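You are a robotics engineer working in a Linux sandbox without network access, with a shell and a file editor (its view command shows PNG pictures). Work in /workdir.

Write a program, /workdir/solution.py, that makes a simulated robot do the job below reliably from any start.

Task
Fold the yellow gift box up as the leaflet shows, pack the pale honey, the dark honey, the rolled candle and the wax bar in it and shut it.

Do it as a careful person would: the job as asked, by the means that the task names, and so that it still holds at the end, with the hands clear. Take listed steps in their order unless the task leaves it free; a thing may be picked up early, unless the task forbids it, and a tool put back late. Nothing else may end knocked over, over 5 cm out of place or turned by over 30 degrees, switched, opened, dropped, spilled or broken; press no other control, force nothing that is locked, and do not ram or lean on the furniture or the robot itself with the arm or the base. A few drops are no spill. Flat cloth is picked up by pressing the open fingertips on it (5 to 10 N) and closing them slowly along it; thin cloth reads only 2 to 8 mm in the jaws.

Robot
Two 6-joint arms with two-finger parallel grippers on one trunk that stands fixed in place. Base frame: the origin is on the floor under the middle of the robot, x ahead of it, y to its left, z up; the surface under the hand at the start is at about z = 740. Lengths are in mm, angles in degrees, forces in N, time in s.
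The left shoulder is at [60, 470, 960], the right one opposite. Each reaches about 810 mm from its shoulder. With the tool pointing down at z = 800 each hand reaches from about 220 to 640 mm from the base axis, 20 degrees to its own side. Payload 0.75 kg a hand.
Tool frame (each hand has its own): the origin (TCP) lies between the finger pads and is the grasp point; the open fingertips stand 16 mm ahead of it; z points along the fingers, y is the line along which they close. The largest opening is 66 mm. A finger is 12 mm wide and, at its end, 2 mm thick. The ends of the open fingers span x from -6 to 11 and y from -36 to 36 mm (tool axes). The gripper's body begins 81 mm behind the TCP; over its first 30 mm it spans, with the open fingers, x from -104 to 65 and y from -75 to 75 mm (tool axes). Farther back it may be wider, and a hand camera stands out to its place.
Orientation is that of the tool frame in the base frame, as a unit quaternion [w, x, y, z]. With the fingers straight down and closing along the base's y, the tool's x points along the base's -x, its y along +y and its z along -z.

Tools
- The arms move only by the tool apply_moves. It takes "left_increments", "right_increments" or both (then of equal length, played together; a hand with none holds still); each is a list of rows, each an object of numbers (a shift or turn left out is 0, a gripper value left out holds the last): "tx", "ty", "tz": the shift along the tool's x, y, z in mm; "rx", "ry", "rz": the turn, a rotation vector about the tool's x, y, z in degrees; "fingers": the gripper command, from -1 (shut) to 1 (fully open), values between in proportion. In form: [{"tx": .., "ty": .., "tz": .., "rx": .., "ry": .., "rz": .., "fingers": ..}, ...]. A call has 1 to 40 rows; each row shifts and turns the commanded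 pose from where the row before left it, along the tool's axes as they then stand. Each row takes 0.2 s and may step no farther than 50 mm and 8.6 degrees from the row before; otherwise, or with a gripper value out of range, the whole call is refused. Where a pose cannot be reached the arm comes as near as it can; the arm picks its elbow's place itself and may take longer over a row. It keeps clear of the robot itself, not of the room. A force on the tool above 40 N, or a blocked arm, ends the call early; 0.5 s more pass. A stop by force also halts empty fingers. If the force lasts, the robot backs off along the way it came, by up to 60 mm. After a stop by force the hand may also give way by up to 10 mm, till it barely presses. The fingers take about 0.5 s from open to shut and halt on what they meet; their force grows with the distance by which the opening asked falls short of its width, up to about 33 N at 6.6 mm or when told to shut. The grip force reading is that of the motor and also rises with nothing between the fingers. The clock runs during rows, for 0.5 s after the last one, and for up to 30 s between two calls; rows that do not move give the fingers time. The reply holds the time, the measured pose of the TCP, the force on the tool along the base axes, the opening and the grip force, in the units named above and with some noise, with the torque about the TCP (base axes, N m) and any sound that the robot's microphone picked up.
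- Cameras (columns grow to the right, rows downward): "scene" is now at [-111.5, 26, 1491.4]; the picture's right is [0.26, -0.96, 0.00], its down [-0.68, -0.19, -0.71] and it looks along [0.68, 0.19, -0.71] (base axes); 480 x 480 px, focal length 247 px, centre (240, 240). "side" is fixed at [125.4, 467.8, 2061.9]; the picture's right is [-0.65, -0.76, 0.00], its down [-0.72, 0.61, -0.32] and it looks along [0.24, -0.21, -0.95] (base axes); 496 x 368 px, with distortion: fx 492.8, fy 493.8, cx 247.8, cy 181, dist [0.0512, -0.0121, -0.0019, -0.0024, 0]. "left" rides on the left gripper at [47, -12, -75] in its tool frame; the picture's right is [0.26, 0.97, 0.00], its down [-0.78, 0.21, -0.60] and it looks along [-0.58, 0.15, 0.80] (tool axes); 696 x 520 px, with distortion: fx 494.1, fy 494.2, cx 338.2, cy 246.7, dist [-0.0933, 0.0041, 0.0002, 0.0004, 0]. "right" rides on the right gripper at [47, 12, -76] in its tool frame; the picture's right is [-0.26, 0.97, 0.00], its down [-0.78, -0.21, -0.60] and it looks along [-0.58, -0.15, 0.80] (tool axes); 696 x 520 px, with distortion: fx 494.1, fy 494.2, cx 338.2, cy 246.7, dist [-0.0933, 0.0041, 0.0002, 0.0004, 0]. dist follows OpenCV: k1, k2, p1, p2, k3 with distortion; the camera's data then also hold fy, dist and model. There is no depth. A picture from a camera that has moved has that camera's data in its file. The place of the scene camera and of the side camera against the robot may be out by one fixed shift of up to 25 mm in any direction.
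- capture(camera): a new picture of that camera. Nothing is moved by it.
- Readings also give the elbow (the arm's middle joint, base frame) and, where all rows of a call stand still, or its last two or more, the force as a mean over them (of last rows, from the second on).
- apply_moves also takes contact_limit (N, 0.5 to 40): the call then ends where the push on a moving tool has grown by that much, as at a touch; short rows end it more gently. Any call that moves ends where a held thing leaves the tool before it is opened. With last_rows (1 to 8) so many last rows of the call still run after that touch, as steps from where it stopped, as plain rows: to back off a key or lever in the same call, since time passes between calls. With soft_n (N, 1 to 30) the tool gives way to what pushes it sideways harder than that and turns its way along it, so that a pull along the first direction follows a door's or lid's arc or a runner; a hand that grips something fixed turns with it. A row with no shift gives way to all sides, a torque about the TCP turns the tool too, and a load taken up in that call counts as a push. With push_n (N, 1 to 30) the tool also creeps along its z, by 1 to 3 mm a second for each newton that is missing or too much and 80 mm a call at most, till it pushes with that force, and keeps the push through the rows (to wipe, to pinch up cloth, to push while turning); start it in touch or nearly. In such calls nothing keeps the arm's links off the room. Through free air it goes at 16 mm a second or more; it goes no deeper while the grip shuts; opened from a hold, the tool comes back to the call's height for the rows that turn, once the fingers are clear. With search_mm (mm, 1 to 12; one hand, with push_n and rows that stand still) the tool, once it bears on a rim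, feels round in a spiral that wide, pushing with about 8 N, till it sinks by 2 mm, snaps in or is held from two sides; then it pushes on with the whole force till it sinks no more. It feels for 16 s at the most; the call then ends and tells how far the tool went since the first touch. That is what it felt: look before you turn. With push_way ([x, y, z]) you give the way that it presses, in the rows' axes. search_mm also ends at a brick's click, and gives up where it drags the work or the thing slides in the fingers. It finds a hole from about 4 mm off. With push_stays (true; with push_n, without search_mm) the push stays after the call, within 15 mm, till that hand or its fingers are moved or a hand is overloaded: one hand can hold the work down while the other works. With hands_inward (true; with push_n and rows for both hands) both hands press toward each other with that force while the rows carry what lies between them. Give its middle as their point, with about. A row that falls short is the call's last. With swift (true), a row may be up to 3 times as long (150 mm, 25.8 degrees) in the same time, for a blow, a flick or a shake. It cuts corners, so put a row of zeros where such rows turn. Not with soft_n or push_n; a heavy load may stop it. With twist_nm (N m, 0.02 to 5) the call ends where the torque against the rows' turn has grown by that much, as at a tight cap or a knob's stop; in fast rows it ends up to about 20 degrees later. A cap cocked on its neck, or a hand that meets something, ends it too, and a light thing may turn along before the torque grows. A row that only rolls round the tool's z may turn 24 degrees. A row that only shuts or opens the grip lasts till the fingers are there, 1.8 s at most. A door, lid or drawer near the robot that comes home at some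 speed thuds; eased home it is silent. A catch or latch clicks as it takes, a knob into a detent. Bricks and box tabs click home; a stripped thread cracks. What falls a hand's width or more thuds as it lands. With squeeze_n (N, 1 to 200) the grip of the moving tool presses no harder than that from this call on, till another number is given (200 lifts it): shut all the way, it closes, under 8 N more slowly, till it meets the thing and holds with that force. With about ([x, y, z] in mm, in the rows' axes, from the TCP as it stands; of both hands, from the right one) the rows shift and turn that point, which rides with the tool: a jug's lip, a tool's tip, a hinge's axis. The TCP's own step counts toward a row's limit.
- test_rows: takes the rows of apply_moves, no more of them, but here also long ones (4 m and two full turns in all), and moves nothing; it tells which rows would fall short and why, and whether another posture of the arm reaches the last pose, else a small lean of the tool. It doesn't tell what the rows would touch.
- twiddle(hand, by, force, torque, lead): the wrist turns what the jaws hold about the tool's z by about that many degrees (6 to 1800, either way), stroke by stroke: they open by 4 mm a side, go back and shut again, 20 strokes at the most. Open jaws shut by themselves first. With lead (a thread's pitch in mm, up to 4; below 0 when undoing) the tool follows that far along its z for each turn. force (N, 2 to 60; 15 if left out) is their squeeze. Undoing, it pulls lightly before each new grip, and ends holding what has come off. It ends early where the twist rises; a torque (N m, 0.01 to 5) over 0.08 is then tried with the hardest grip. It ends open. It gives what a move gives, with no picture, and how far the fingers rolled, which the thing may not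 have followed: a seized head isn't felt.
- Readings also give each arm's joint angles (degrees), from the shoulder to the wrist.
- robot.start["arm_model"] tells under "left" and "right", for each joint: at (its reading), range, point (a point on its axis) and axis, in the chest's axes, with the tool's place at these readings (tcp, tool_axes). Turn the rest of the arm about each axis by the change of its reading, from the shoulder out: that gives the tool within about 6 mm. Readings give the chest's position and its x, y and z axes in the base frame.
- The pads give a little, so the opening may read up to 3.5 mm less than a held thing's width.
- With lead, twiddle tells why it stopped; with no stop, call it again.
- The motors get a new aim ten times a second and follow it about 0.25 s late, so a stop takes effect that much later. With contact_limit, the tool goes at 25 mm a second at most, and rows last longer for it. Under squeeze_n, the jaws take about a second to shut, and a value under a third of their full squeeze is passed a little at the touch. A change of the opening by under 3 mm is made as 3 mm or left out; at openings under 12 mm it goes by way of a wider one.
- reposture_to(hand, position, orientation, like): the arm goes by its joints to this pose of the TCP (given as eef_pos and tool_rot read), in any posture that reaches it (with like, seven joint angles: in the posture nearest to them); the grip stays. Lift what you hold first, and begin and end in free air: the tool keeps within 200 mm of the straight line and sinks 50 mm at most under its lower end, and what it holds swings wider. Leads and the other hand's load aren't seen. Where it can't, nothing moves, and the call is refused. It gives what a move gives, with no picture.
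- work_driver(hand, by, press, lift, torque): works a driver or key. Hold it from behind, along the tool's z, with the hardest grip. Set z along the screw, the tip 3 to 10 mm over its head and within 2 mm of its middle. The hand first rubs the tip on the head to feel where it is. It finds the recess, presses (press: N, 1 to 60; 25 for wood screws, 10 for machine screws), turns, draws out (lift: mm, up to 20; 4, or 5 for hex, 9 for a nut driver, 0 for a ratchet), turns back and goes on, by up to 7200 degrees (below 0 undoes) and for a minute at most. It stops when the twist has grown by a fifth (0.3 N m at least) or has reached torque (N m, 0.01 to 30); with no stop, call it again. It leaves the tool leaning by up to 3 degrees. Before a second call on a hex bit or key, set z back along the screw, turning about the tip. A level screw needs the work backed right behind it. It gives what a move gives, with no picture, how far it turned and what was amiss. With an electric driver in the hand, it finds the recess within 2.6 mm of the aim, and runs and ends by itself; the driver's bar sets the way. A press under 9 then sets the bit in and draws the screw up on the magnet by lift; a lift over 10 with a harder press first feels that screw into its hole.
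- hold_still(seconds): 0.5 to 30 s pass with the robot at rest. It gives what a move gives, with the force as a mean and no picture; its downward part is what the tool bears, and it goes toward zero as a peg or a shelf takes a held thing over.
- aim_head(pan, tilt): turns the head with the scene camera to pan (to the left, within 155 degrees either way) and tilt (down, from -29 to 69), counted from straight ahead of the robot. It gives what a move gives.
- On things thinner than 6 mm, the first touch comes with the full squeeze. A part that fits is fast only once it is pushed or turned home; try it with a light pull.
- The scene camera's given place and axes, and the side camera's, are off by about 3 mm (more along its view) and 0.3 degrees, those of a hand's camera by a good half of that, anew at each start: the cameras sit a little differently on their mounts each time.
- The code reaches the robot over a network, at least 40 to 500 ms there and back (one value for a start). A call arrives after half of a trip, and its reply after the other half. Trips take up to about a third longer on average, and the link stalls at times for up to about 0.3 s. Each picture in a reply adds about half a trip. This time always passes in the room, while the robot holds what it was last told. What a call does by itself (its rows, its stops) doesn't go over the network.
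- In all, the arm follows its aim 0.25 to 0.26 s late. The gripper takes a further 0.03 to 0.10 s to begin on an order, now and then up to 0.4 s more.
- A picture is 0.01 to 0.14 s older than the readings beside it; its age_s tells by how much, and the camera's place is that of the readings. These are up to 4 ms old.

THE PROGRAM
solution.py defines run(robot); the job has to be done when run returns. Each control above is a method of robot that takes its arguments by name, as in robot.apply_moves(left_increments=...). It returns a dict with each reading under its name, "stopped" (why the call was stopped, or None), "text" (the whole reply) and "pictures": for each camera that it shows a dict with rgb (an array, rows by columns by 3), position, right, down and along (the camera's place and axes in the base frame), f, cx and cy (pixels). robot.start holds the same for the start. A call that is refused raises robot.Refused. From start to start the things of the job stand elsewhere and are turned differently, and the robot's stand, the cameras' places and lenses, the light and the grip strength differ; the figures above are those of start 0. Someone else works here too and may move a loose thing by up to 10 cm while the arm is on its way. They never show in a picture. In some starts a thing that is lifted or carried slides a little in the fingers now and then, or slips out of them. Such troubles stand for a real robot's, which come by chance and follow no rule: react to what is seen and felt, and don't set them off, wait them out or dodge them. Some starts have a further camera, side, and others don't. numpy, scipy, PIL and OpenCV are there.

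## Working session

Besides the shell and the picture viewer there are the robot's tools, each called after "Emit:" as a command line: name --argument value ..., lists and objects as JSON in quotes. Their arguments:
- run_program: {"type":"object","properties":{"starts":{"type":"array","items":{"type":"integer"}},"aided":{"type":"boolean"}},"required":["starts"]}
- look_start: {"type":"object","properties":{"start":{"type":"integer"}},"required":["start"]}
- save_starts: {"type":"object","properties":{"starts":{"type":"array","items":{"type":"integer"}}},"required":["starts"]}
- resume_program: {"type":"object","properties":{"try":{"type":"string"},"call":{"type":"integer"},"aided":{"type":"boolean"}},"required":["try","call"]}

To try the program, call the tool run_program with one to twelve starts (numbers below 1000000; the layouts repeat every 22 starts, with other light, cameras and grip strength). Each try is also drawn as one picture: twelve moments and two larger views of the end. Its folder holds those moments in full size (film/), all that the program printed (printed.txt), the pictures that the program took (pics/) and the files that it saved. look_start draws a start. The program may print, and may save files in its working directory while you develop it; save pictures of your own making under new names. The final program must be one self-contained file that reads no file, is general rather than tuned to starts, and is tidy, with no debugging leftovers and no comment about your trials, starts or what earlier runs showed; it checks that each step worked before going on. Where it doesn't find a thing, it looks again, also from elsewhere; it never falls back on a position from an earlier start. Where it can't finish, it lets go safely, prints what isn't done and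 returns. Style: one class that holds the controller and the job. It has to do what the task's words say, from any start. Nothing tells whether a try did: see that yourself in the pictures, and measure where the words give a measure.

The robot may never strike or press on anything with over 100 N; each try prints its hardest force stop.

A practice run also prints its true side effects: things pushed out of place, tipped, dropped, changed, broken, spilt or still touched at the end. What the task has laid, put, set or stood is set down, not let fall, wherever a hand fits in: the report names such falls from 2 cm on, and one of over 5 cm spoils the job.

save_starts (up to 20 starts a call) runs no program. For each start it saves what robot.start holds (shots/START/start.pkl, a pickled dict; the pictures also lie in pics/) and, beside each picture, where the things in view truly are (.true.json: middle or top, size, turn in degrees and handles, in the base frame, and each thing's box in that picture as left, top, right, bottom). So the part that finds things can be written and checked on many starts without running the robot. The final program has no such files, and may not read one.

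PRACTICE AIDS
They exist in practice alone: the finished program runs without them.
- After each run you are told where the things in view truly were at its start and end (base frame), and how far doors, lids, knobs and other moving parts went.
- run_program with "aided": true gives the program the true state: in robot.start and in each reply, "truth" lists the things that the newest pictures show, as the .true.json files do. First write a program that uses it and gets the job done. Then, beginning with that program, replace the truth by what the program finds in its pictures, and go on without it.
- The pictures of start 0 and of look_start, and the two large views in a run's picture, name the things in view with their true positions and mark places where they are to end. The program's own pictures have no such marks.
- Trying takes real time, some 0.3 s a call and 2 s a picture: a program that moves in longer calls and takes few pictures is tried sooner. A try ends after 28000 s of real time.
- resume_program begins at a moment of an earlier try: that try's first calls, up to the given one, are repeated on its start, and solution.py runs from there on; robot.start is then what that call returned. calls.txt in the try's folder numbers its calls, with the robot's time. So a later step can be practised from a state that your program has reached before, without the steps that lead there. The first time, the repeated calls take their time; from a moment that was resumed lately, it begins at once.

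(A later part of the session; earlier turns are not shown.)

```bash
cd /workdir && cat src/6_job.py; cat src/dev.py slipfull.txt full.txt
```

```text
    # ------------------------------------------------------------ moving the box

    def merits(self, stage, places):
        """How much leeway and room (up to 30) a stage has with the box at each of these places."""
        if len(places) > 200:
            return np.concatenate([self.merits(stage, half) for half in np.array_split(places, 2)])
        table = self.room.table
        merits = np.minimum(-(places[:, :2] @ table[:, :2].T + table[:, 2]).max(1) - 35, 30)
        for hand, group in stage.groups:
            poses = on_table(places[merits > -10])[:, None]
            spare = np.max([leeway(getattr(self, hand), poses @ path, bend)[0] for path in group for bend in (1, -1)], 0)
            merits[merits > -10] = np.minimum(merits[merits > -10], 2 * spare)
        room = clearance(self.room, apply(on_table(places[merits > -10]), stage.room)).min(1)
        merits[merits > -10] = np.minimum(merits[merits > -10], room * 30 / stage.enough)
        return merits

    def better_place(self, name, grips):
        """A clearly better place for a stage, to which one of the grips can take the box; else its present place."""
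        needs = STAGES[name]
        transport = stage([[[grip] for grip in grips]], [box_corners(self.expected)], enough=8)

        def best(places, count):
            merits = self.merits(needs, places) - .02 * norm((places - self.place) * (1, 1, 3))
            order = np.argsort(-merits)[:200]
            ways = np.linspace(self.place, places[order], 5)[1:].reshape(-1, 3)
            merits = merits[order] + np.minimum(self.merits(transport, ways).reshape(4, -1).min(0) - 8, 0)
            return places[order[np.argsort(-merits)[:count]]], merits.max()

        coarse, _ = best(lattice(range(260, 560, 20), range(160, 640, 20), range(-70, 71, 10)), 5)
        fine, merit = best((coarse[:, None] + lattice(range(-15, 16, 5), range(-15, 16, 5), range(-6, 7, 2))).reshape(-1, 3), 1)
        return fine[0] if merit > 1.25 * self.merits(needs, self.place[None])[0] else self.place

    def way_to(self, place):
        return invert(self.box) @ on_table(np.linspace(self.place, place, 7))

    def steer(self):
        """Slides the flat blank, under two fingertips, to where its back wall can be raised."""
        for _ in range(4):
            self.look()
            grips = [steering_grip(), steering_grip() @ FLIP]
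            place = self.better_place("back wall", grips)
            if (place == self.place).all():
                return
            paths = [self.way_to(place) @ grip for grip in grips]
            path = paths[self.choose(*paths)[0]]
            self.approach([shift(z=6) @ path[0], *path], 57)
            self.go(path[0], step=2)
            self.press(18)
            self.go(path[1:], step=8, angle=2, push=-18 * Z)
            self.go([shift(z=6) @ path[-1], shift(z=40) @ path[-1]], step=10)
            self.state.update(zip(STATE, place))

    def off_front_wall(self, grip, length):
        """The way straight back from a grip on the front wall, and round the tuck flap if that is folded."""
        if self.state["tuck"] < 20:
            return [grip @ shift(z=-length)]
        return [grip @ shift(z=-48), shift(-30) @ grip @ shift(z=-75)]

    def take_front_wall(self, path):
        """Shuts the fingers on the front wall, which may lean out, and draws it upright to the path's beginning."""
        leaning = shift(.5 * min(self.state["front"] - 86, 0)) @ path[0]
        self.approach([leaning, *path], 40, self.off_front_wall(leaning, 20)[::-1])
        self.go([blend(leaning, path[0], part) for part in (.3, .6, 1, 1)], (40, 10, 0), squeeze_n=200)
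        self.pinch()
        self.state["front"] = 85

    def carry(self, name):
        """Takes the box by its front wall to a good place for a stage."""
        for _ in range(3):
            grips = [carrying_grip(), carrying_grip() @ FLIP]
            place = self.better_place(name, grips)
            if (place == self.place).all():
                return
            paths = [self.way_to(place) @ grip for grip in grips]
            path = paths[self.choose(*paths)[0]]
            self.take_front_wall(path)
            self.go([*shift(z=1) @ path, path[-1]], step=12, angle=3)
            self.state.update(zip(STATE, place))
            self.grip(30)
            self.go(self.off_front_wall(path[0], 40))
            self.look()

    # ------------------------------------------------------------ folding

    def require(self, crease, least):
        self.look()
        if self.state[crease] < least:
            raise RuntimeError(f"the crease {crease} stands at {self.state[crease]:.0f} degrees only")

    def pry_ear(self, end):
        """One fingertip pins the flat wall; the other bites the edge of its left ear and bends it up from the table."""
        span = 8.5 + 52.7 * cos(self.state[EAR[end], 1])
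        self.approach([prying_pose(end, 8, -2, 66)] + [prying_pose(end, 2, lean, 61) for lean in range(0, 47, 5)], 66)
        self.changes = {(EAR[end], 1): 26}
        self.go(prying_pose(end, CARD, -2, 66), step=2)
        self.press(23)
        force = 23 + np.clip(20 - self.load, 0, 6)
        self.go([prying_pose(end, 2.5, -2, width) for width in np.interp(range(1, 7), (0, 3), (66, span))], 46,
                push=(0, -2, -force), squeeze_n=6.5)
        self.go([prying_pose(end, 2.5, lean, span - lean ** 2 / 400) for lean in np.r_[0, np.linspace(2, 47, 13)]],
                push=(0, -3, -force - 4))
        self.go([prying_pose(end, 3, 46, span - 5)] * 2)
        self.go([prying_pose(end, *key) for key in ((4, 45, 60), (7, 42, 66), (10, 36, 66), (14, 30, 66))], (56, 66, 66),
                angle=7, late=True, squeeze_n=200)
        self.go([prying_pose(end, 30, 15, 66), prying_pose(end, 60, 0, 66)])
        self.require((EAR[end], 1), 19)

    def swing_wall(self, end):
        """Swings a wall far past upright by its left ear, so that it stays upright; the back wall also moves the box on."""
        wall, ear = WALL[end], (EAR[end], 1)
        if self.state[wall] < 20 and self.state[ear] < 19:
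            self.pry_ear(end)
        rising = wall_path(end, self.state[wall] * (self.state[wall] > 6), 120)
        self.changes = {wall: 89, ear: 4}
        place = self.better_place("front wall", rising[-1:]) if end > 0 else self.place
        way = self.way_to(place)
        path = [*rising, *(shift(z=3) @ way[1:-1] @ rising[-1] if (place != self.place).any() else []),
                *way[-1] @ wall_path(end, 120, 168)]
        self.approach([shift(z=-1) @ path[0], *path], 56, [shift(0, 22, -1) @ path[0], shift(0, 11, -1) @ path[0]])
        self.go([path[0]] * 5, (56, 0), squeeze_n=200)
        self.pinch()
        self.go(path, step=15, angle=3)
        self.state.update(zip(STATE, place))
        self.wait(4)
        self.go([shift(z=-1) @ wall_pose(end, 120, -10), wall_pose(end, 92, 0)], angle=3)
        self.grip(30)
        self.go(wall_pose(end, 92, 0) @ shift(z=-60))
        self.require(wall, 74)

    def raise_wall(self, end):
        for _ in range(3):
            if self.state[WALL[end]] < 81.5:
                self.swing_wall(end)

    def sweep_ear(self, end, side, keys, offset):
        """Pushes an ear in through rows of `ear_pose` and lets it come back.

        The pinning finger must not slide, so each piece of the path begins where the hand has really got to.
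        """
        release = np.array([(*keys[-1, :3], width) for width in np.linspace(66, 8, 9)])
        self.go(shift(*offset) @ [shift(z=4), SAME] @ ear_pose(end, side, *keys[0]), step=3)
        self.press(13)
        extra = 0
        for piece, force in [(keys[first:first + 5], 13) for first in range(0, len(keys) - 1, 4)] + [(release, 9)]:
            if piece is release:
                self.wait(3)
            poses = np.array([ear_pose(end, side, *key) for key in piece[1:]])
            self.go(shift(*offset) @ poses, piece[:, 3], angle=3, push=-(force + extra) * Z, squeeze_n=20)
            offset, extra = (self.reached() - poses[-1])[:3, 3], np.clip(extra + .4 * (force - self.load), -8, 8)
            self.arm.q = posture_for(self.arm, self.box @ shift(*offset) @ poses[-1], self.arm.q)
        self.go(shift(z=5) @ self.aimed())

    def fold_ear(self, end, side):
        """The back wall gives way more, so its ears get a second push from nearer by."""
        ear = EAR[end], side
        if self.state[ear] > 65:
            return
        keys = ear_stages(end, 8)
        path = [ear_pose(end, side, *key) for key in keys]
        self.approach([shift(z=6) @ path[0], *path], 66, [path[0] @ shift(z=-40)])
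        self.changes = {WALL[end]: 78, ear: 86}
        self.sweep_ear(end, side, keys, np.zeros(3))
        if end > 0:
            self.sweep_ear(end, side, between([(10, 25, 86, 8), (10, 25, 87, 36), (8, 25, 76, 66)], 4), (6, -12 * side, 0))
        self.require(ear, 65)

    def rock(self, side):
        """Rolls the box over a side wall, which stays behind on the table, so that this wall stands up half way."""
        if self.state["outer", side] > 33:
            return
        grip = rocking_grip(side, 88)
        path = [rocked(side, roll) @ rocking_grip(side, 90) for roll in np.linspace(0, 92, 13)]
        self.take_front_wall([grip, *path])
        self.changes = {("outer", side): 44}
        self.go(path, angle=4)
        self.wait(2)
        self.go(path[::-1], angle=6)
        self.go([grip] * 3, 30)
        self.go(grip @ shift(z=-60))
        self.require(("outer", side), 33)

    def seat_back(self):
        """Sets the back wall upright by its left ear, which brings the back ears down on the base."""
        grip = back_ear_grip(1, self.state["back"], self.state["back ear", 1])
        path = [grip, back_ear_grip(1, 92, 90), shift(z=-1) @ back_ear_grip(1, 93, 90)]
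        self.approach(path, 34)
        self.pinch()
        self.changes = {"back": 84, ("outer", 1): 37}
        self.go(path[1:], step=5, angle=3)
        self.go(back_ear_grip(1, 89, 88))
        self.grip(30)
        self.go(self.aimed() @ shift(z=-60))
        self.require("back", 78)

    def stroke(self, side, *keys):
        """Moves through key rows of `side_pose`, and comes to rest at each."""
        for start, stop in zip(keys, keys[1:]):
            rows = np.linspace(start, stop, max(7, abs(stop[3] - start[3]) // 5))
            self.go([side_pose(side, *row) for row in rows[1:]], abs(rows[:, 3]), angle=6, late=True)
            if (self.reached() - self.aimed())[2, 3] > 9:
                raise RuntimeError("the inner wall is caught on the ears")

    def curl(self, side, angles):
        """Raises a side wall by its inner half; the fingers walk over that, holding it down in turn, till they straddle it."""
        path = side_path(side, *angles)
        rest = [side_pose(side, 60, 60, lean) for lean in range(-60, 25, 10)] + [side_pose(side, 90, 20, 0)]
        self.approach(path + rest, 32, [path[0] @ shift(z=-25)])
        self.pinch()
        short = difference(self.reached(), path[0])[0][2]
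        self.go(side_path(side, *angles, 46.5 + short)[1:], angle=4)
        self.go([side_pose(side, *key) for key in ((53, 90, -59, 3), (52, 87, -57, 6), (51, 83, -53, 14), (49, 79, -48, 20),
                                                   (48, 74, -43, 24))], (0, 0, 0, 14, 20, 24))
        self.stroke(side, (48, 74, -43, 24), (47, 69, -20, 26), (46, 68, 15, 26), (45, 68, 15, 0), (44, 68, -28, 0),
                    (41, 68, -28, -64), (40, 67, 12, -64), (36, 65, 10, -45), (30, 54, 4, -43), (28, 44, 0, -39))
        self.state.update(zip(STATE, apply(self.box, -28 * side * Y)[:2]))
        self.stroke(side, (56, 44, 0, -39), (68, 33, 0, -27), (66, 18, 0, -29))

    def seat_tabs(self, side):
        """Pinches the inner wall to the outer one and draws it down by leaning the hand inward, until its tabs click."""
        self.clicked = False
        for _ in range(3):
            self.stroke(side, (66, 18, 0, -29), (74, 18, 2, -22), (80, 20, 6, -15), (85, 21, 6, -9), (88, 21, 0, -4),
                        (90, 20, 0, 0))
            for lean in 11, 16, 21, 25, 29, 33:
                self.go(side_pose(side, 90 - .3 * lean, 18, -lean), angle=2)
                if self.clicked:
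                    break
            self.stroke(side, (90 - .3 * lean, 18, -lean, 0), (70, 24, 0, -40))
            if self.clicked:
                return self.stroke(side, (70, 24, 0, -40), (70, 90, 0, -40))
        self.stroke(side, (70, 24, 0, -40), (54, 50, 5, -42))
        self.go(yielding_path(side))
        raise RuntimeError("the tabs of the side wall didn't click")

    def lock_side(self, side):
        """Raises a side wall, rolls its inner half over the ears and pushes it home."""
        creases = [(name, side) for name in ("outer", "top", "inner")]
        if creases[0] in self.locked:
            return
        angles = [self.state[crease] for crease in creases]
        if angles[1] + angles[2] > 75:
            raise RuntimeError("a side wall has sprung open and is too curled to be taken again")
        self.changes = dict(zip(creases, (50, 45, 65)))
        self.curl(side, angles)
        self.seat_tabs(side)
        self.locked.update(creases + [(ear, side) for ear in EAR.values()])
        self.state.update(dict.fromkeys(self.locked, UPRIGHT))
        self.changes = {}
        self.look()

    def square_side(self, side):
        """Presses the top of a locked side wall flat."""
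        pose = side_pose(side, 86.5, 66, 0)
        self.approach([shift(z=10) @ pose], 0)
        self.go(pose, step=2)
        self.bear_down(19)
        self.go([shift(z=6) @ pose, shift(z=34) @ pose])

    # ------------------------------------------------------------ packing

    def gaps(self, name, points):
        """How far each set of points of the base frame keeps from everything but the named thing and the board."""
        others = {other: place for other, place in self.room.goods.items() if other != name}
        room = SimpleNamespace(leaflet=self.room.leaflet, board=None, goods=others)
        return np.minimum(clearance(room, points), gap_to_tray(apply(invert(self.box), points))).min(-1)

    def grip_merits(self, arm, name, poses):
        """How much leeway and room (up to 25) an arm has when it takes a thing in each of these poses of the base frame."""
        spare = leeway(arm, np.stack([poses, shift(z=80) @ poses, poses @ HOVER], -3), 1)[0]
        return np.minimum(np.minimum(spare, 2 * self.gaps(name, apply(poses, HAND_CORNERS))), 25) + .02 * spare

    def best_grip(self, arm, name, packing=False):
        """The merit of an arm's best grip on a thing, and that grip; a makeshift grip has a merit under 4."""
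        place = self.room.goods[name]
        grips = grips_on(name, place[4], packing)
        merits = self.grip_merits(arm, name, resting(name, place) @ grips)
        if merits.max() < 4 and not packing:
            grips = makeshift_grips(name, place[4])
< truncated lines 279-334 >
...base frame."""
        self.convey(shift(z=20) @ invert(self.box) @ pose)
        self.set_down(invert(self.box) @ pose)

    def free_spot(self, name, grip):
        """A place on the table for a thing that is held in this grip, at which the left hand can take it."""
        lying, table = abs(grip[2, 2]) < .5, self.room.table
        spots = lattice(range(280, 560, 20), range(-140, 240, 20), [TABLE_Z])
        spots = spots[(clearance(self.room, spots) > 42) & (norm(spots[:, :2] - self.place[:2]) > 230)]
        if not len(spots):
            raise RuntimeError("there is no free spot between the hands")
        places = np.array([(x, y, yaw, 0, lying) for x, y, _ in spots for yaw in range(0, 360, 20)])
        poses = np.array([resting(name, place) for place in places])
        inside = -(places[:, :2] @ table[:, :2].T + table[:, 2]).max(1)
        merits = [self.grip_merits(self.arm, name, poses @ grip), (inside - 30) / 3,
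                  self.grip_merits(self.left, name, poses[:, None] @ grips_on(name, lying, True)).max(1),
                  *(norm(places[:, :2] - place[:2]) / 5 for other, place in self.room.goods.items() if other != name)]
        return places[np.min(merits, 0).argmax()]

    def present(self, name):
        """Sets a thing on a free spot, upright if it can. If no hand gets at it, a neighbour is taken away instead."""
        goods = self.room.goods
        neighbours = sorted((norm((place - goods[name])[:2]), other) for other, place in goods.items())
        for other in [other for distance, other in neighbours if distance < 110] + [name]:
            arm = max((self.right, self.left), key=lambda hand: min(self.best_grip(hand, other)[0], 15))
            if self.best_grip(arm, other)[0] >= 2:
                break
        self.park()
        with self.using(arm):
            grip = self.take(other)
            if grip is not None:
                place = self.free_spot(other, grip)
                self.put(resting(other, place) @ grip)
                goods[other] = place
            self.park()

    def pack(self, name):
        if name not in self.room.goods:
            return
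        path = packing_path(name)
        self.choose(path, bends=[1])
        for _ in range(5):
            ready = not self.room.goods[name][4] and self.best_grip(self.left, name, packing=True)[0] >= 8
            if ready and self.take(name, packing=True) is not None:
                break
            self.present(name)
        else:
            raise RuntimeError(f"the left hand can't get at the {name}")
        self.convey(path[0])
        self.go(path[1:-1])
        self.set_down(path[-1])
        self.look()
        if name in self.room.goods:
            raise RuntimeError(f"the {name} has missed the box")

    # ------------------------------------------------------------ the lid

    def hold_box(self):
        """The right hand bears on the right wall, so that the box doesn't tip while the lid's wings are folded."""
        if self.holding is not None:
            return
        with self.using(self.right):
            pose = holding_pose(HOLDING[self.choose(*([holding_pose(heading)] for heading in HOLDING))[0]])
            self.holding = self.box @ holding_path(pose)
            self.approach([shift(z=8) @ pose], 0, holding_path(pose))
            self.go(pose, step=2)
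            self.bear_down(14)
            if self.reached()[2, 3] < pose[2, 3] - 8:
                raise RuntimeError("the right hand has missed the box's corner")
        self.look()

    def free_box(self):
        if self.holding is None:
            return
        with self.using(self.right):
            path, self.holding = invert(self.box) @ self.holding, None
            self.go([self.reached(), shift(z=10) @ self.reached(), *shift(z=5) @ path[::-1]])
            self.park()

    def fold_wing(self, side):
        """Folds a wing nearly flat on the lid; the hand's body bends the tuck flap back a little."""
        wing = "wing", side
        if self.state[wing] > 86:
            return
        self.hold_box()
        path = [wing_pose(side, angle, self.state["lid"]) for angle in np.linspace(self.state[wing], 164, 33)]
        self.approach(path, 30)
        self.pinch()
        self.changes = {wing: 95}
        self.go(path[1:])
        self.state["tuck"] = -15
        self.wait(3)
        self.go([path[-1]] * 4, (0, 30))
        self.go(path[-1] @ shift(z=-45), step=8)
        self.require(wing, 86)

    def fold_tuck(self):
        if self.state["tuck"] > 45:
            return
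        lid, angles = self.state["lid"], np.linspace(self.state["tuck"], 105, 21)
        paths = sum((either_way([tuck_pose(angle, slant, lid) for angle in angles]) for slant in (0, 25, -25)), [])
        path = np.array(paths[self.choose(*paths)[0]])
        self.approach(path, 50)
        self.pinch()
        self.changes = {"tuck": 56}
        self.go(path)
        self.wait(3)
        self.go(path[angles > 56][::-1])
        self.grip(20)
        self.go(self.aimed() @ shift(z=-40))
        self.require("tuck", 45)

    def shut_lid(self):
        """The lid stays down only with its tuck flap behind the front wall; otherwise it springs back half way."""
        if self.state["lid"] > 75:
            return
        poses, widths = closing_path(self.state["lid"], self.state["tuck"], 7)
        path = either_way(poses)[self.choose(*either_way(poses))[0]]
        self.approach(path, widths[0])
        self.changes = {"lid": 86, "tuck": 92}
        for first in range(0, len(path) - 1, 7):
            self.go(path[first + 1:first + 8], widths[first:first + 8], late=True)
        self.state.update(zip(STATE, apply(self.box, 12 * X)[:2]))
        self.require("lid", 75)

    def press_lid(self):
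        self.approach([hand_pose((-45, 0, 90))], 0)
        self.changes = {"lid": 90}
        self.go(hand_pose((-45, 0, 65)), step=3)
        self.go(hand_pose((-45, 0, 90)))
        self.require("lid", 87)

    # ------------------------------------------------------------ the whole job

    def let_go(self):
        """Puts back what a hand carries, frees both hands from the box and lifts them clear."""
        for arm in self.left, self.right:
            with self.using(arm):
                if arm.took and self.width > 15:
                    self.put(arm.took[1])
                elif arm.took:
                    self.note_release()
                elif arm is self.right and self.holding is not None:
                    self.free_box()
                elif self.reached()[2, 3] < self.headroom:
                    self.grip(66 if len(self.room.goods) == len(GOODS) else max(30, self.width))
                    self.go(shift(z=10) @ self.reached() @ shift(z=-30))
                self.park()

    def insist(self, stage_name, step, *arguments):
        """Does a step; after trouble it lets go, looks at the box again, sets it right and tries anew."""
        for attempt in range(ATTEMPTS):
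            try:
                if attempt and step != self.survey:
                    self.let_go()
                    self.look()
                    if stage_name and self.state["lid"] < 15:
                        self.carry(stage_name)
                return step(*arguments)
            except TROUBLE:
                if attempt == ATTEMPTS - 1:
                    raise

    def plan(self):
        """The parts of the job: what each is about, the stage for which the box is first carried to a place, and the steps."""
        return [
            ("finding the things", None, [(self.survey,)]),
            ("the front and back walls", None, [(self.steer,), (self.raise_wall, 1), (self.raise_wall, -1)]),
            ("the ears", "ears", [(self.fold_ear, end, side) for end in (-1, 1) for side in (-1, 1)]),
            ("the outer side walls", "rocking", [(self.rock, -1), (self.rock, 1)]),
            ("the inner side walls", "sides", [(self.seat_back,), (self.lock_side, 1), (self.lock_side, -1),
                                               (self.square_side, -1), (self.square_side, 1), (self.look,)]),
            ("packing", "packing", [(self.pack, name) for name in GOODS]),
            ("the lid's wings", "wings", [(self.fold_wing, -1), (self.fold_wing, 1), (self.free_box,), (self.look,)]),
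            ("shutting the lid", "lid", [(self.fold_tuck,), (self.shut_lid,), (self.press_lid,)])]

    def run(self):
        plan = self.plan()
        try:
            while plan:
                _, stage_name, steps = plan[0]
                if stage_name:
                    self.insist(None, self.carry, stage_name)
                for step in steps:
                    self.insist(stage_name, *step)
                del plan[0]
        except TROUBLE as trouble:
            print(f"Stopped, because {trouble}. Not done: {', '.join(part for part, _, _ in plan)}.")
            with suppress(*TROUBLE):
                self.let_go()


def run(robot):
    GiftBoxJob(robot).run()
import pickle,glob,traceback,time,copy
np.set_printoptions(precision=1,suppress=True,linewidth=200)
_out=[]
def say(*a): _out.append(' '.join(map(str,a))); open('out.txt','w').write('\n'.join(_out)+'\n')
class Count:
    def __init__(s,r): s.r=r; s.start=r.start; s.Refused=r.Refused; s.n=0; s.hook=None
    def __getattr__(s,a):
        def f(**k):
            r=getattr(s.r,a)(**k); s.n+=1; return r
        return f
class Dev(GiftBoxJob):
    verbose=0
    def __init__(s,robot,run=None,n=0):
        s.done=0; s.tr=[]
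        r=Count(robot); s.log=[]; s.saves={}; s.T={}; s.things={}; s.t0=time.time()
        if run: s.__dict__.update(pickle.loads(pickle.load(open(glob.glob(f'/workdir/*/{run}/states.pkl')[0],'rb'))[n])); s.robot=r; s.reply=robot.start; r.n=n
        else: super().__init__(r)
    def save(s,tag=''):
        s.saves[s.robot.n]=pickle.dumps({k:v for k,v in s.__dict__.items() if k not in('robot','reply','log','saves','t0','verbose','survey')})
        pickle.dump(s.saves,open('states.pkl','wb'))
        if tag: say(f"#{s.robot.n} {tag} t={s.reply['clock']:.0f}",*([__import__('resource').getrusage(0).ru_maxrss//1000] if tag=='END' else []))
    def truth(s):
        t=s.reply.get('truth',[]); s.things.update({x['name']:x for x in t}); return true_state(t,s.state['yaw'])
    def capture(s,camera):
        p=super().capture(camera); T=s.truth(); s.T.update(T)
        s.log.append(dict(n=s.robot.n,cam=camera,pic=dict(p,rgb=cv2.imencode('.webp',p['rgb'],[cv2.IMWRITE_WEBP_QUALITY,101])[1]),q=s.read_joints(s.arm),T=dict(s.T),things=dict(s.things),seen=[x['name'] for x in s.reply.get('truth',[])],state=dict(s.state),changes=dict(s.changes),locked=set(s.locked),
            arm=SimpleNamespace(**{**s.arm.__dict__,'views':[]}),room=copy.deepcopy(s.room),stack=[f.name for f in traceback.extract_stack()][-8:-1]))
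        pickle.dump(s.log[-1],open(f'pic{s.robot.n:04d}.pkl','wb')); s.log[-1]=0; return p
    def rep(s,tag=''):
        T=s.truth(); ch={k:v for k,v in T.items() if k in CREASES and abs(v-s.T.get(k,0))>1.5}; s.T.update(ch); b=''
        if 'x' in T: b=f"box{apply(invert(s.box),[T['x'],T['y'],s.things['yellow gift box']['centre'][2]]).round().astype(int)}{T['yaw']-s.state['yaw']:.0f}/{s.things['yellow gift box']['tilt']}"
        say(s.robot.n,tag,s.aimed()[:3,3].round().astype(int),'e',(s.reached()-s.aimed())[:3,3],'F',(s.box[:3,:3].T@s.reply[s.arm.name+'_force']).round().astype(int),'w',s.width,b,' '.join(f'{SHORT[k]}={v:.0f}' for k,v in ch.items()))
    def call(s,control,**k):
        try: super().call(control,**k)
        except RuntimeError as e: s.rep('STOP '+str(e)[:100]); raise
        ex=[l for l in s.reply['text'].split('\n') if l and not l.startswith(('left','right','clock','chest','head','stop'))]
        if ex: say(s.robot.n,*ex)
        s.rep([f.name for f in traceback.extract_stack() if f.name not in('call','play','go')][-1])
    def look(s):
        ch=list(s.changes); n=len(s.log)
        try: super().look()
        finally:
            T=s.T; d=[s.state[k]-T.get(k,0) for k in STATE[:3]]
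            say('LOOK',len(s.log)-n,s.place,'d',np.array(d),*[f'{SHORT[k]}={s.state[k]:.0f}/{T.get(k,0):.0f}' for k in CREASES if k in ch or T and abs(s.state[k]-T.get(k,0))>6])
    def look_at_goods(s,*a):
        try: super().look_at_goods(*a)
        finally: say('GOODS',s.arm.name,*[f"{k[:4]} {v} d{v[:2]-s.things[k]['centre'][:2] if k in s.things else ''}" for k,v in s.room.goods.items() if k in a[0]])
    def better_place(s,name,grips):
        p=super().better_place(name,grips); say('PLACE',name,s.place,'->',p,s.merits(STAGES[name],np.array([s.place,p]))); return p
    def work(s,first=None,last=99):
        steps=sum(([(None,s.carry,n)]*bool(n)+[(n,*x) for x in xs] for _,n,xs in s.plan()),[])
        for i in range(s.done if first is None else first,min(last+1,len(steps))):
            n,f,*a=steps[i]; s.done=i; s.save(f'step{i} {f.__name__}{a}')
            def g(*a):
                try: return f(*a)
                except Exception as e: say('FAIL',f.__name__,a,str(e)[:90]); s.save(); raise
            if i==0: s.survey=g
            try: s.insist(n,g,*a)
            finally: s.__dict__.pop('survey',0)
        s.done=i+1; s.save('END')
def run(robot):
    try: job(robot)
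    except Exception as e: say('HALT',[l.strip() for l in traceback.format_exc().split('\n') if '^^' not in l][-2:-7:-1] if type(e) is not RuntimeError else e)
def which(robot,*opts):
    """picks the saved state whose clock is nearest"""
    def t(o): return float(re.search(rf'^#{o[1]} .*t=(\d+)',open(f'/workdir/data/{o[0]}/out.txt').read(),re.M)[1])
    return min(opts,key=lambda o:abs(t(o)-robot.start['clock'])+np.abs(pickle.loads(pickle.load(open(f'/workdir/data/{o[0]}/states.pkl','rb'))[o[1]])['left'].command[:3,3]-robot.start['left_eef_pos']).sum()/10)
_st=still_there
def still_there(view,name,place):
    r=_st(view,name,place); say('STILL',name,r,'%.2f'%max(outline_match([view],name,p,(4,8,14)) for p in place+lattice((-4,0,4),(-4,0,4),[0],(-2,2),[0]))); return r
ATTEMPTS=5
class Slip(Dev):
    dropped=(); armed=False
    def convey(s,goal):
        name=s.arm.took[0]
        s.armed=name not in s.dropped and int(s.reply['clock']*10)%4>0; s.dropped+=(name,)
        return super().convey(goal)
    def play(s,postures,*a,**k):
        if not s.armed: return super().play(postures,*a,**k)
        s.armed=False; rng=np.random.default_rng(int(s.reply['clock']*10)); n=min(int(len(postures)*rng.uniform(.15,1.15))+1,len(postures))
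        w=np.r_[np.zeros(n),60,60,60]
        super().play((list(postures)+[postures[-1]]*3)[:n+2],w); s.grip(0); s.arm.in_step=False
        say('DROPPED',n,len(postures))
        raise RuntimeError('test drop')
    def look_at_goods(s,*a):
        try: super().look_at_goods(*a)
        finally: say('TRUE',*[f"{k[:4]} {np.array(s.things[k]['centre'])} tilt {s.things[k].get('tilt')}" for k in a[0] if k in s.things])
def job(robot): Slip(robot).work()
ATTEMPTS=3
def job(robot): Dev(robot).work()
```

```bash
cd /workdir && cat data/120_start124/out.txt | cut -c1-200 | head -70; ls runs/120_start124 runs/120_start124/pics | head -80; cat u1.py u10.py st.py
```

```text
#0 step0 survey[] t=0
1 travel [ 406 -559  174] e [ 0.4 -0.3  0.3] F [-3  1 -4] w 66.1 box[303 407   1]17/0 
2 reposture [ 406 -559  174] e [-44.2 127.5 117.8] F [ 1  1 -5] w 66.1 box[303 407   1]17/0 
3 travel [ 360 -430  300] e [ 0.2  0.  -0.7] F [ 0 -1 -6] w 66.1 box[303 407   1]17/0 
4 travel [366 399 321] e [-0.   0.   0.1] F [-1  0 -4] w 66.1 box[303 407   1]17/0 
5 reposture [366 399 321] e [ -2.2 110.  -23.5] F [7 1 3] w 66.1 box[303 407   1]17/0 
6 travel [360 510 300] e [0.7 0.2 0.8] F [6 1 2] w 66.1 box[303 407   1]17/0 
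7 search [360 510 300] e [0.1 0.3 0.6] F [7 1 2] w 66.1 box[303 407   1]17/0 
9 search [ 66  73 300] e [0.2 0.2 0.6] F [ 8 -2  3] w 66.1 box[-20  -7   1]-1/0 
11 search [ 66  73 300] e [0.2 0.2 0.6] F [ 6 -2  2] w 66.1 box[-20  -7   1]-1/0 
13 travel [-17  35 317] e [0.1 0.6 0.9] F [ 5 -2  3] w 66.1 box[-20  -7   1]-1/0 
15 travel [-43 -54 180] e [ 1.  -0.3 -0.7] F [ 1 -1  3] w 66.1 box[-3  2  1]-5/0 
17 travel [-26  78 127] e [-0.7 -1.3 -1. ] F [ 1 -1  3] w 66.1 box[ 3 -2  1]-1/0 
19 travel [108  10 147] e [-1.  -1.4 -0.5] F [-7  3  0] w 66.1 box[0 0 1]-0/0 
21 travel [-53 -28 128] e [ 0.9 -0.6  0. ] F [ 2 -7 -2] w 66.1 box[0 0 1]-0/0 
23 travel [ 42  80 180] e [2.4 0.3 1.5] F [ 1 -1 -4] w 66.1 box[1 0 1]-0/0 
25 travel [ 58  37 153] e [ 0.6 -0.7  1.1] F [ 7 -2  0] w 66.1 box[1 0 1]-0/0 
27 travel [ 86  82 300] e [ 1.2  0.2 -1.6] F [-7  0 -5] w 66.1 box[1 0 1]-0/0 
28 travel [-120 -266  254] e [-2.2  0.  -1. ] F [-10 -14  -4] w 66.1 box[1 0 1]-0/0 
30 travel [ -89 -289  256] e [-0.7  1.   0.3] F [12 18  4] w 66.1 box[1 0 1]-0/0 
32 travel [ -62 -222  152] e [2.1 2.3 6.1] F [2 4 4] w 66.1 box[1 0 1]-0/0 
FAIL survey () the right hand's camera doesn't see the flat box
34 travel [-190 -817  300] e [-1.  -0.5  0.1] F [ 9 -1  3] w 66.1 box[1 0 1]-0/0 
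35 travel [ 86  82 300] e [-1.   0.5  0.3] F [ 7 -1  3] w 66.1 box[1 0 1]-0/0 
36 search [ 86  82 300] e [-1.   0.5  0.3] F [ 8 -1  3] w 66.1 box[1 0 1]-0/0 
38 search [ 66  73 300] e [-0.9  0.5  0.3] F [ 7 -1  3] w 66.1 box[-20  -7   1]-1/0 
40 search [ 66  73 300] e [-0.9  0.5  0.3] F [9 0 4] w 66.1 box[-20  -7   1]-1/0 
42 travel [-17  35 317] e [-0.2 -2.   0.8] F [ 7 -2  3] w 66.1 box[-20  -7   1]-1/0 
44 travel [-43 -54 180] e [-1.2  0.2 -1.9] F [1 0 4] w 66.1 box[-2  1  1]-5/0 
46 travel [-26  79 127] e [-0.7  0.5 -0.1] F [ 1 -1  3] w 66.1 box[ 3 -2  1]-1/0 
48 travel [108  10 147] e [ 0.  -1.  -0.3] F [-7  3  0] w 66.1 box[1 0 1]-0/0 
50 travel [-53 -28 128] e [-0.7 -0.7 -0.1] F [ 3 -6 -2] w 66.1 box[1 0 1]-0/0 
52 travel [ 42  80 180] e [1.2 0.5 0.8] F [ 0 -1 -3] w 66.1 box[1 0 1]-0/0 
54 travel [ 58  37 153] e [ 0.7 -1.   1. ] F [ 7 -1 -1] w 66.1 box[1 0 1]-0/0 
56 travel [ 86  81 300] e [ 0.2  1.1 -2. ] F [-5  1 -4] w 66.1 box[1 0 1]-0/0 
57 travel [-128 -277  268] e [-1.7  1.8 -2.6] F [-10 -16  -5] w 66.1 box[1 0 1]-0/0 
59 travel [ -95 -299  272] e [-0.7  0.9 -2.2] F [-11 -16  -7] w 66.1 box[1 0 1]-0/0 
61 travel [ -73 -231  165] e [ 0.5 -0.8 -4.2] F [-7 -8  1] w 66.1 box[1 0 1]-0/0 
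FAIL survey () the right hand's camera doesn't see the flat box
63 travel [-191 -817  300] e [-0.3  2.1 -1. ] F [10  0  3] w 66.1 box[1 0 1]-0/0 
64 travel [ 86  81 300] e [0.1 0.3 1.3] F [ 2  0 -2] w 66.1 box[1 0 1]-0/0 
65 search [ 86  81 300] e [-0.1 -0.6  1.4] F [ 4  1 -2] w 66.1 box[1 0 1]-0/0 
67 search [ 66  73 300] e [-0.1 -0.6  1.4] F [ 3  0 -2] w 66.1 box[-20  -7   1]-1/0 
69 search [ 66  73 300] e [-0.1 -0.6  1.4] F [ 3 -1 -2] w 66.1 box[-20  -7   1]-1/0 
71 travel [-17  35 317] e [-1.3  0.1  0.9] F [ 7 -2  2] w 66.1 box[-20  -7   1]-1/0 
73 travel [-43 -54 180] e [ 0.4  0.1 -2.7] F [1 1 4] w 66.1 box[-2  1  1]-5/0 
75 travel [-26  79 127] e [-1.   0.2 -1.1] F [ 2 -1  3] w 66.1 box[ 3 -1  1]-1/0 
77 travel [108  10 147] e [-0.9  0.3 -2.1] F [-7  3  0] w 66.1 box[1 0 1]-0/0 
79 travel [-53 -28 128] e [-0.2 -0.6 -0.5] F [ 3 -7 -2] w 66.1 box[2 0 1]-0/0 
81 travel [ 42  80 180] e [ 0.4  0.5 -0.5] F [ 0 -1 -3] w 66.1 box[1 0 1]-0/0 
83 travel [ 58  37 153] e [-0.1 -0.5  0.5] F [ 7 -2  0] w 66.1 box[1 0 1]-0/0 
85 travel [ 86  81 300] e [ 0.1  1.8 -2. ] F [-6  0 -5] w 66.1 box[1 0 1]-0/0 
86 travel [-128 -277  268] e [-1.4  4.7 -2.5] F [-4 -5  0] w 66.1 box[1 0 1]-0/0 
88 travel [ -94 -300  272] e [0.3 2.3 1.7] F [13 17  6] w 66.1 box[1 0 1]-0/0 
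90 travel [ -73 -231  165] e [-0.1  0.6 -3.6] F [-5 -4  0] w 66.1 box[1 0 1]-0/0 
FAIL survey () the right hand's camera doesn't see the flat box
92 travel [-190 -817  300] e [1.4 1.6 2.2] F [10 -1  2] w 66.1 box[1 0 1]-0/0 
93 travel [ 86  81 300] e [ 0.2 -0.7  0.5] F [-3  2 -5] w 66.1 box[1 0 1]-0/0 
94 search [ 86  81 300] e [ 0.2 -0.7  0.5] F [-2  1 -4] w 66.1 box[1 0 1]-0/0 
96 search [ 66  73 300] e [ 0.2 -0.7  0.5] F [-2  2 -5] w 66.1 box[-20  -7   1]-1/0 
98 search [ 66  73 300] e [ 0.2 -0.7  0.5] F [-3  1 -5] w 66.1 box[-20  -7   1]-1/0 
100 travel [-17  35 317] e [0.8 0.4 0.1] F [ 7 -2  2] w 66.1 box[-20  -7   1]-1/0 
102 travel [-43 -54 180] e [ 1.1  1.6 -2.9] F [1 0 4] w 66.1 box[-2  1  1]-5/0 
104 travel [-26  78 127] e [ 0.1  0.7 -2.1] F [1 0 3] w 66.1 box[ 2 -1  1]-1/0 
106 travel [108  10 147] e [-0.3  0.5 -2.9] F [-8  3 -1] w 66.1 box[0 0 1]-0/0 
108 travel [-53 -28 128] e [1.7 0.9 0.5] F [ 2 -7 -1] w 66.1 box[1 0 1]-0/0 
110 travel [ 42  80 180] e [0.7 0.2 1.1] F [ 0  0 -3] w 66.1 box[1 0 1]-0/0 
112 travel [ 58  37 153] e [ 0.8 -1.1 -0.6] F [ 6 -2  0] w 66.1 box[1 0 1]-0/0 
114 travel [ 86  81 300] e [ 1.1  1.7 -1.9] F [-6  1 -5] w 66.1 box[ 2 -1  1]-0/0 
115 travel [-128 -277  268] e [-2.   2.  -0.7] F [-10 -16  -6] w 66.1 box[ 2 -1  1]-0/0 
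runs/120_start124:
calls.txt
film
film.png
out.txt
pic0008.pkl
pic0010.pkl
pic0012.pkl
pic0014.pkl
pic0016.pkl
pic0018.pkl
pic0020.pkl
pic0022.pkl
pic0024.pkl
pic0026.pkl
pic0029.pkl
pic0031.pkl
pic0033.pkl
pic0037.pkl
pic0039.pkl
pic0041.pkl
pic0043.pkl
pic0045.pkl
pic0047.pkl
pic0049.pkl
pic0051.pkl
pic0053.pkl
pic0055.pkl
pic0058.pkl
pic0060.pkl
pic0062.pkl
pic0066.pkl
pic0068.pkl
pic0070.pkl
pic0072.pkl
pic0074.pkl
pic0076.pkl
pic0078.pkl
pic0080.pkl
pic0082.pkl
pic0084.pkl
pic0087.pkl
pic0089.pkl
pic0091.pkl
pic0095.pkl
pic0097.pkl
pic0099.pkl
pic0101.pkl
pic0103.pkl
pic0105.pkl
pic0107.pkl
pic0109.pkl
pic0111.pkl
pic0113.pkl
pic0116.pkl
pic0118.pkl
pic0120.pkl
pic0124.pkl
pic0126.pkl
pic0128.pkl
pic0130.pkl
pic0132.pkl
pic0134.pkl
pic0136.pkl
pic0138.pkl
pic0140.pkl
pic0142.pkl
pic0145.pkl
pic0147.pkl
pic0149.pkl
pics
printed.txt
solution.py
states.pkl

runs/120_start124/pics:
000_left.json
000_left.png
000_right.json
000_right.png
from ld import *
import pickle
def one(r,n):
    l=pickle.load(open(f'data/{r}/pic{n:04d}.pkl','rb')); l['pic']['rgb']=cv2.imdecode(l['pic']['rgb'],1); return l
if __name__=='__main__':
  ims=[]
  for r,ns in (('109_start7',(406,408)),('109_start16',(446,448))):
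    for n in ns:
        l=one(r,n); v=vw(l); c=project(v,np.array([l['things']['dark honey']['centre']]))[0].astype(int)
        im=np.pad(l['pic']['rgb'][...,::-1],((100,100),(100,100),(0,0)))[c[1]:c[1]+200,c[0]:c[0]+200]
        g=np.pad(v.gold,100)[c[1]:c[1]+200,c[0]:c[0]+200]
        ims.append(cv2.resize(np.vstack([im,np.repeat((g*255).clip(0,255).astype(np.uint8)[...,None],3,2)]),None,fx=1.5,fy=1.5))
        print(l['things']['dark honey'])
  cv2.imwrite('v/a.png',np.hstack(ims))
from u1 import *
import sys
r=sys.argv[1]; ns=eval(sys.argv[2])
ims=[cv2.resize(one(r,n)['pic']['rgb'][...,::-1],None,fx=.75,fy=.75) for n in ns]
while len(ims)%2 and len(ims)>1: ims.append(ims[0]*0)
cv2.imwrite('v/a.png',np.vstack([np.hstack(ims[i:i+2]) for i in range(0,len(ims),2)]))
from ld import *
def state(run,n):
    j=GiftBoxJob.__new__(GiftBoxJob); j.__dict__.update(pickle.loads(pickle.load(open(glob.glob(f'/workdir/*/{run}/states.pkl')[0],'rb'))[n])); return j
```

```bash
cd /workdir && python3 u10.py 120_start124 "[29,31,33,58]"; cat ld.py; sed -n 279,336p src/6_job.py
```

```text
import glob,pickle,time,sys
exec(compile(''.join(open(_f).read() for _f in sorted(glob.glob('/workdir/src/[0-9]*.py'))),'solution.py','exec'))
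from plot import grid
np.set_printoptions(precision=1,suppress=True,linewidth=200)
exec(open('/workdir/src/truth.py').read())
def mkarm(start,h):
    import lib3
    k=lib3.Kin(start,h); return SimpleNamespace(name=h,sign=k.sg,shoulder=k.o,limits=k.rng,errors=np.zeros(15),mount=invert(lib3.tool(start,h))@camera_pose(start['pictures'][h]))
def readq(arm,r):
    import lib3
    return nearest_joints(arm,lib3.tool(r,arm.name),lib3.joints(r,arm.name))
def draw(v,flip=True):
    im=(v.rgb[...,::-1]*(.6+.4*v.open[...,None])).astype(np.uint8).copy(); e=v.edges
    for p,n,f,m in zip(e.pixel,e.normal,e.found,e.miss): cv2.circle(im,tuple(((p+n*m)*8).astype(int).tolist()),10,(255,0,0) if f and abs(m)<2 else (0,0,255),-1,16,3)
    return im[::-1,::-1].copy() if flip else im
def load(d):
    L=[pickle.load(open(f,'rb')) for f in sorted(glob.glob(d+'/pic*.pkl'))]
    for l in L: l['pic']['rgb']=cv2.imdecode(l['pic']['rgb'],1)
    return L
def vw(l,arm=None): return make_view(l['pic']) if l['cam'] in('scene','side') else make_view(l['pic'],arm or l['arm'],l['q'])
            merits = self.grip_merits(arm, name, resting(name, place) @ grips)
            merits = np.minimum(merits, 2 + merits / 13)
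        return merits.max(), grips[merits.argmax()]

    def take(self, name, packing=False):
        """Looks where a thing is now, grips it and gives the hand's pose on it; None if this hand can't get at it."""
        goods = self.room.goods
        for again in range(4):
            before = goods[name]
            self.look_at_goods([name], before)
            merit, grip = self.best_grip(self.arm, name, packing)
            if merit < 2 or packing and goods[name][4]:
                return None
            pose = invert(self.box) @ resting(name, goods[name]) @ grip
            self.travel(self.choose([pose @ HOVER, pose], bends=[1])[1], 66)
            if (again and norm((goods[name] - before)[:2]) < 4) or still_there(self.snapshot(), name, goods[name]):
                break
        else:
            raise RuntimeError(f"the {name} doesn't stay in its place")
        self.go([pose @ shift(z=-10), pose])
        self.settle()
        self.grip(0, squeeze=15)
        if self.width < GOODS[name].width - 7:
            raise RuntimeError(f"the fingers missed the {name}")
        self.arm.took = name, self.box @ pose
        return grip

    def convey(self, goal):
        """Carries a thing to a pose, low over the table but well clear of all that stands on its way."""
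        arm = self.arm
        name = arm.took[0]
        way = np.array([tip_at(arm, q) for q in np.linspace(arm.q, self.choose([goal], bends=[1])[1], 25)])
        heights = np.arange(28, 90, 4) + TABLE_Z + GOODS[name].grip[2]
        for pose in way:
            points = np.vstack([apply(pose, HAND_CORNERS[8:]), pose[:3, 3] + drum(24, [-GOODS[name].grip[2]])])
            gaps = self.gaps(name, points + np.multiply.outer(heights - pose[2, 3], Z)[:, None])
            pose[2, 3] = heights[np.argmax(np.minimum(gaps, 32) - .1 * heights)]
        self.go([*invert(self.box) @ way, goal], step=30, angle=7)

    def note_release(self):
        """The thing that the hand has held is now under it."""
        self.room.goods[self.arm.took[0]][:2] = (self.box @ self.reached())[:2, 3]
        self.arm.took = None

    def set_down(self, pose):
        self.go(shift(z=6) @ pose)
        self.settle()
        self.go(pose, step=3)
        if self.width < 15:
            raise RuntimeError("a thing has slipped out of the fingers")
        self.grip(self.width + 8)
        self.note_release()
        self.go(shift(z=75) @ pose)

    def put(self, pose):
        """Stands what the hand holds outside the box; the pose is the hand's, in the base frame."""
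        self.convey(shift(z=20) @ invert(self.box) @ pose)
        self.set_down(invert(self.box) @ pose)
```

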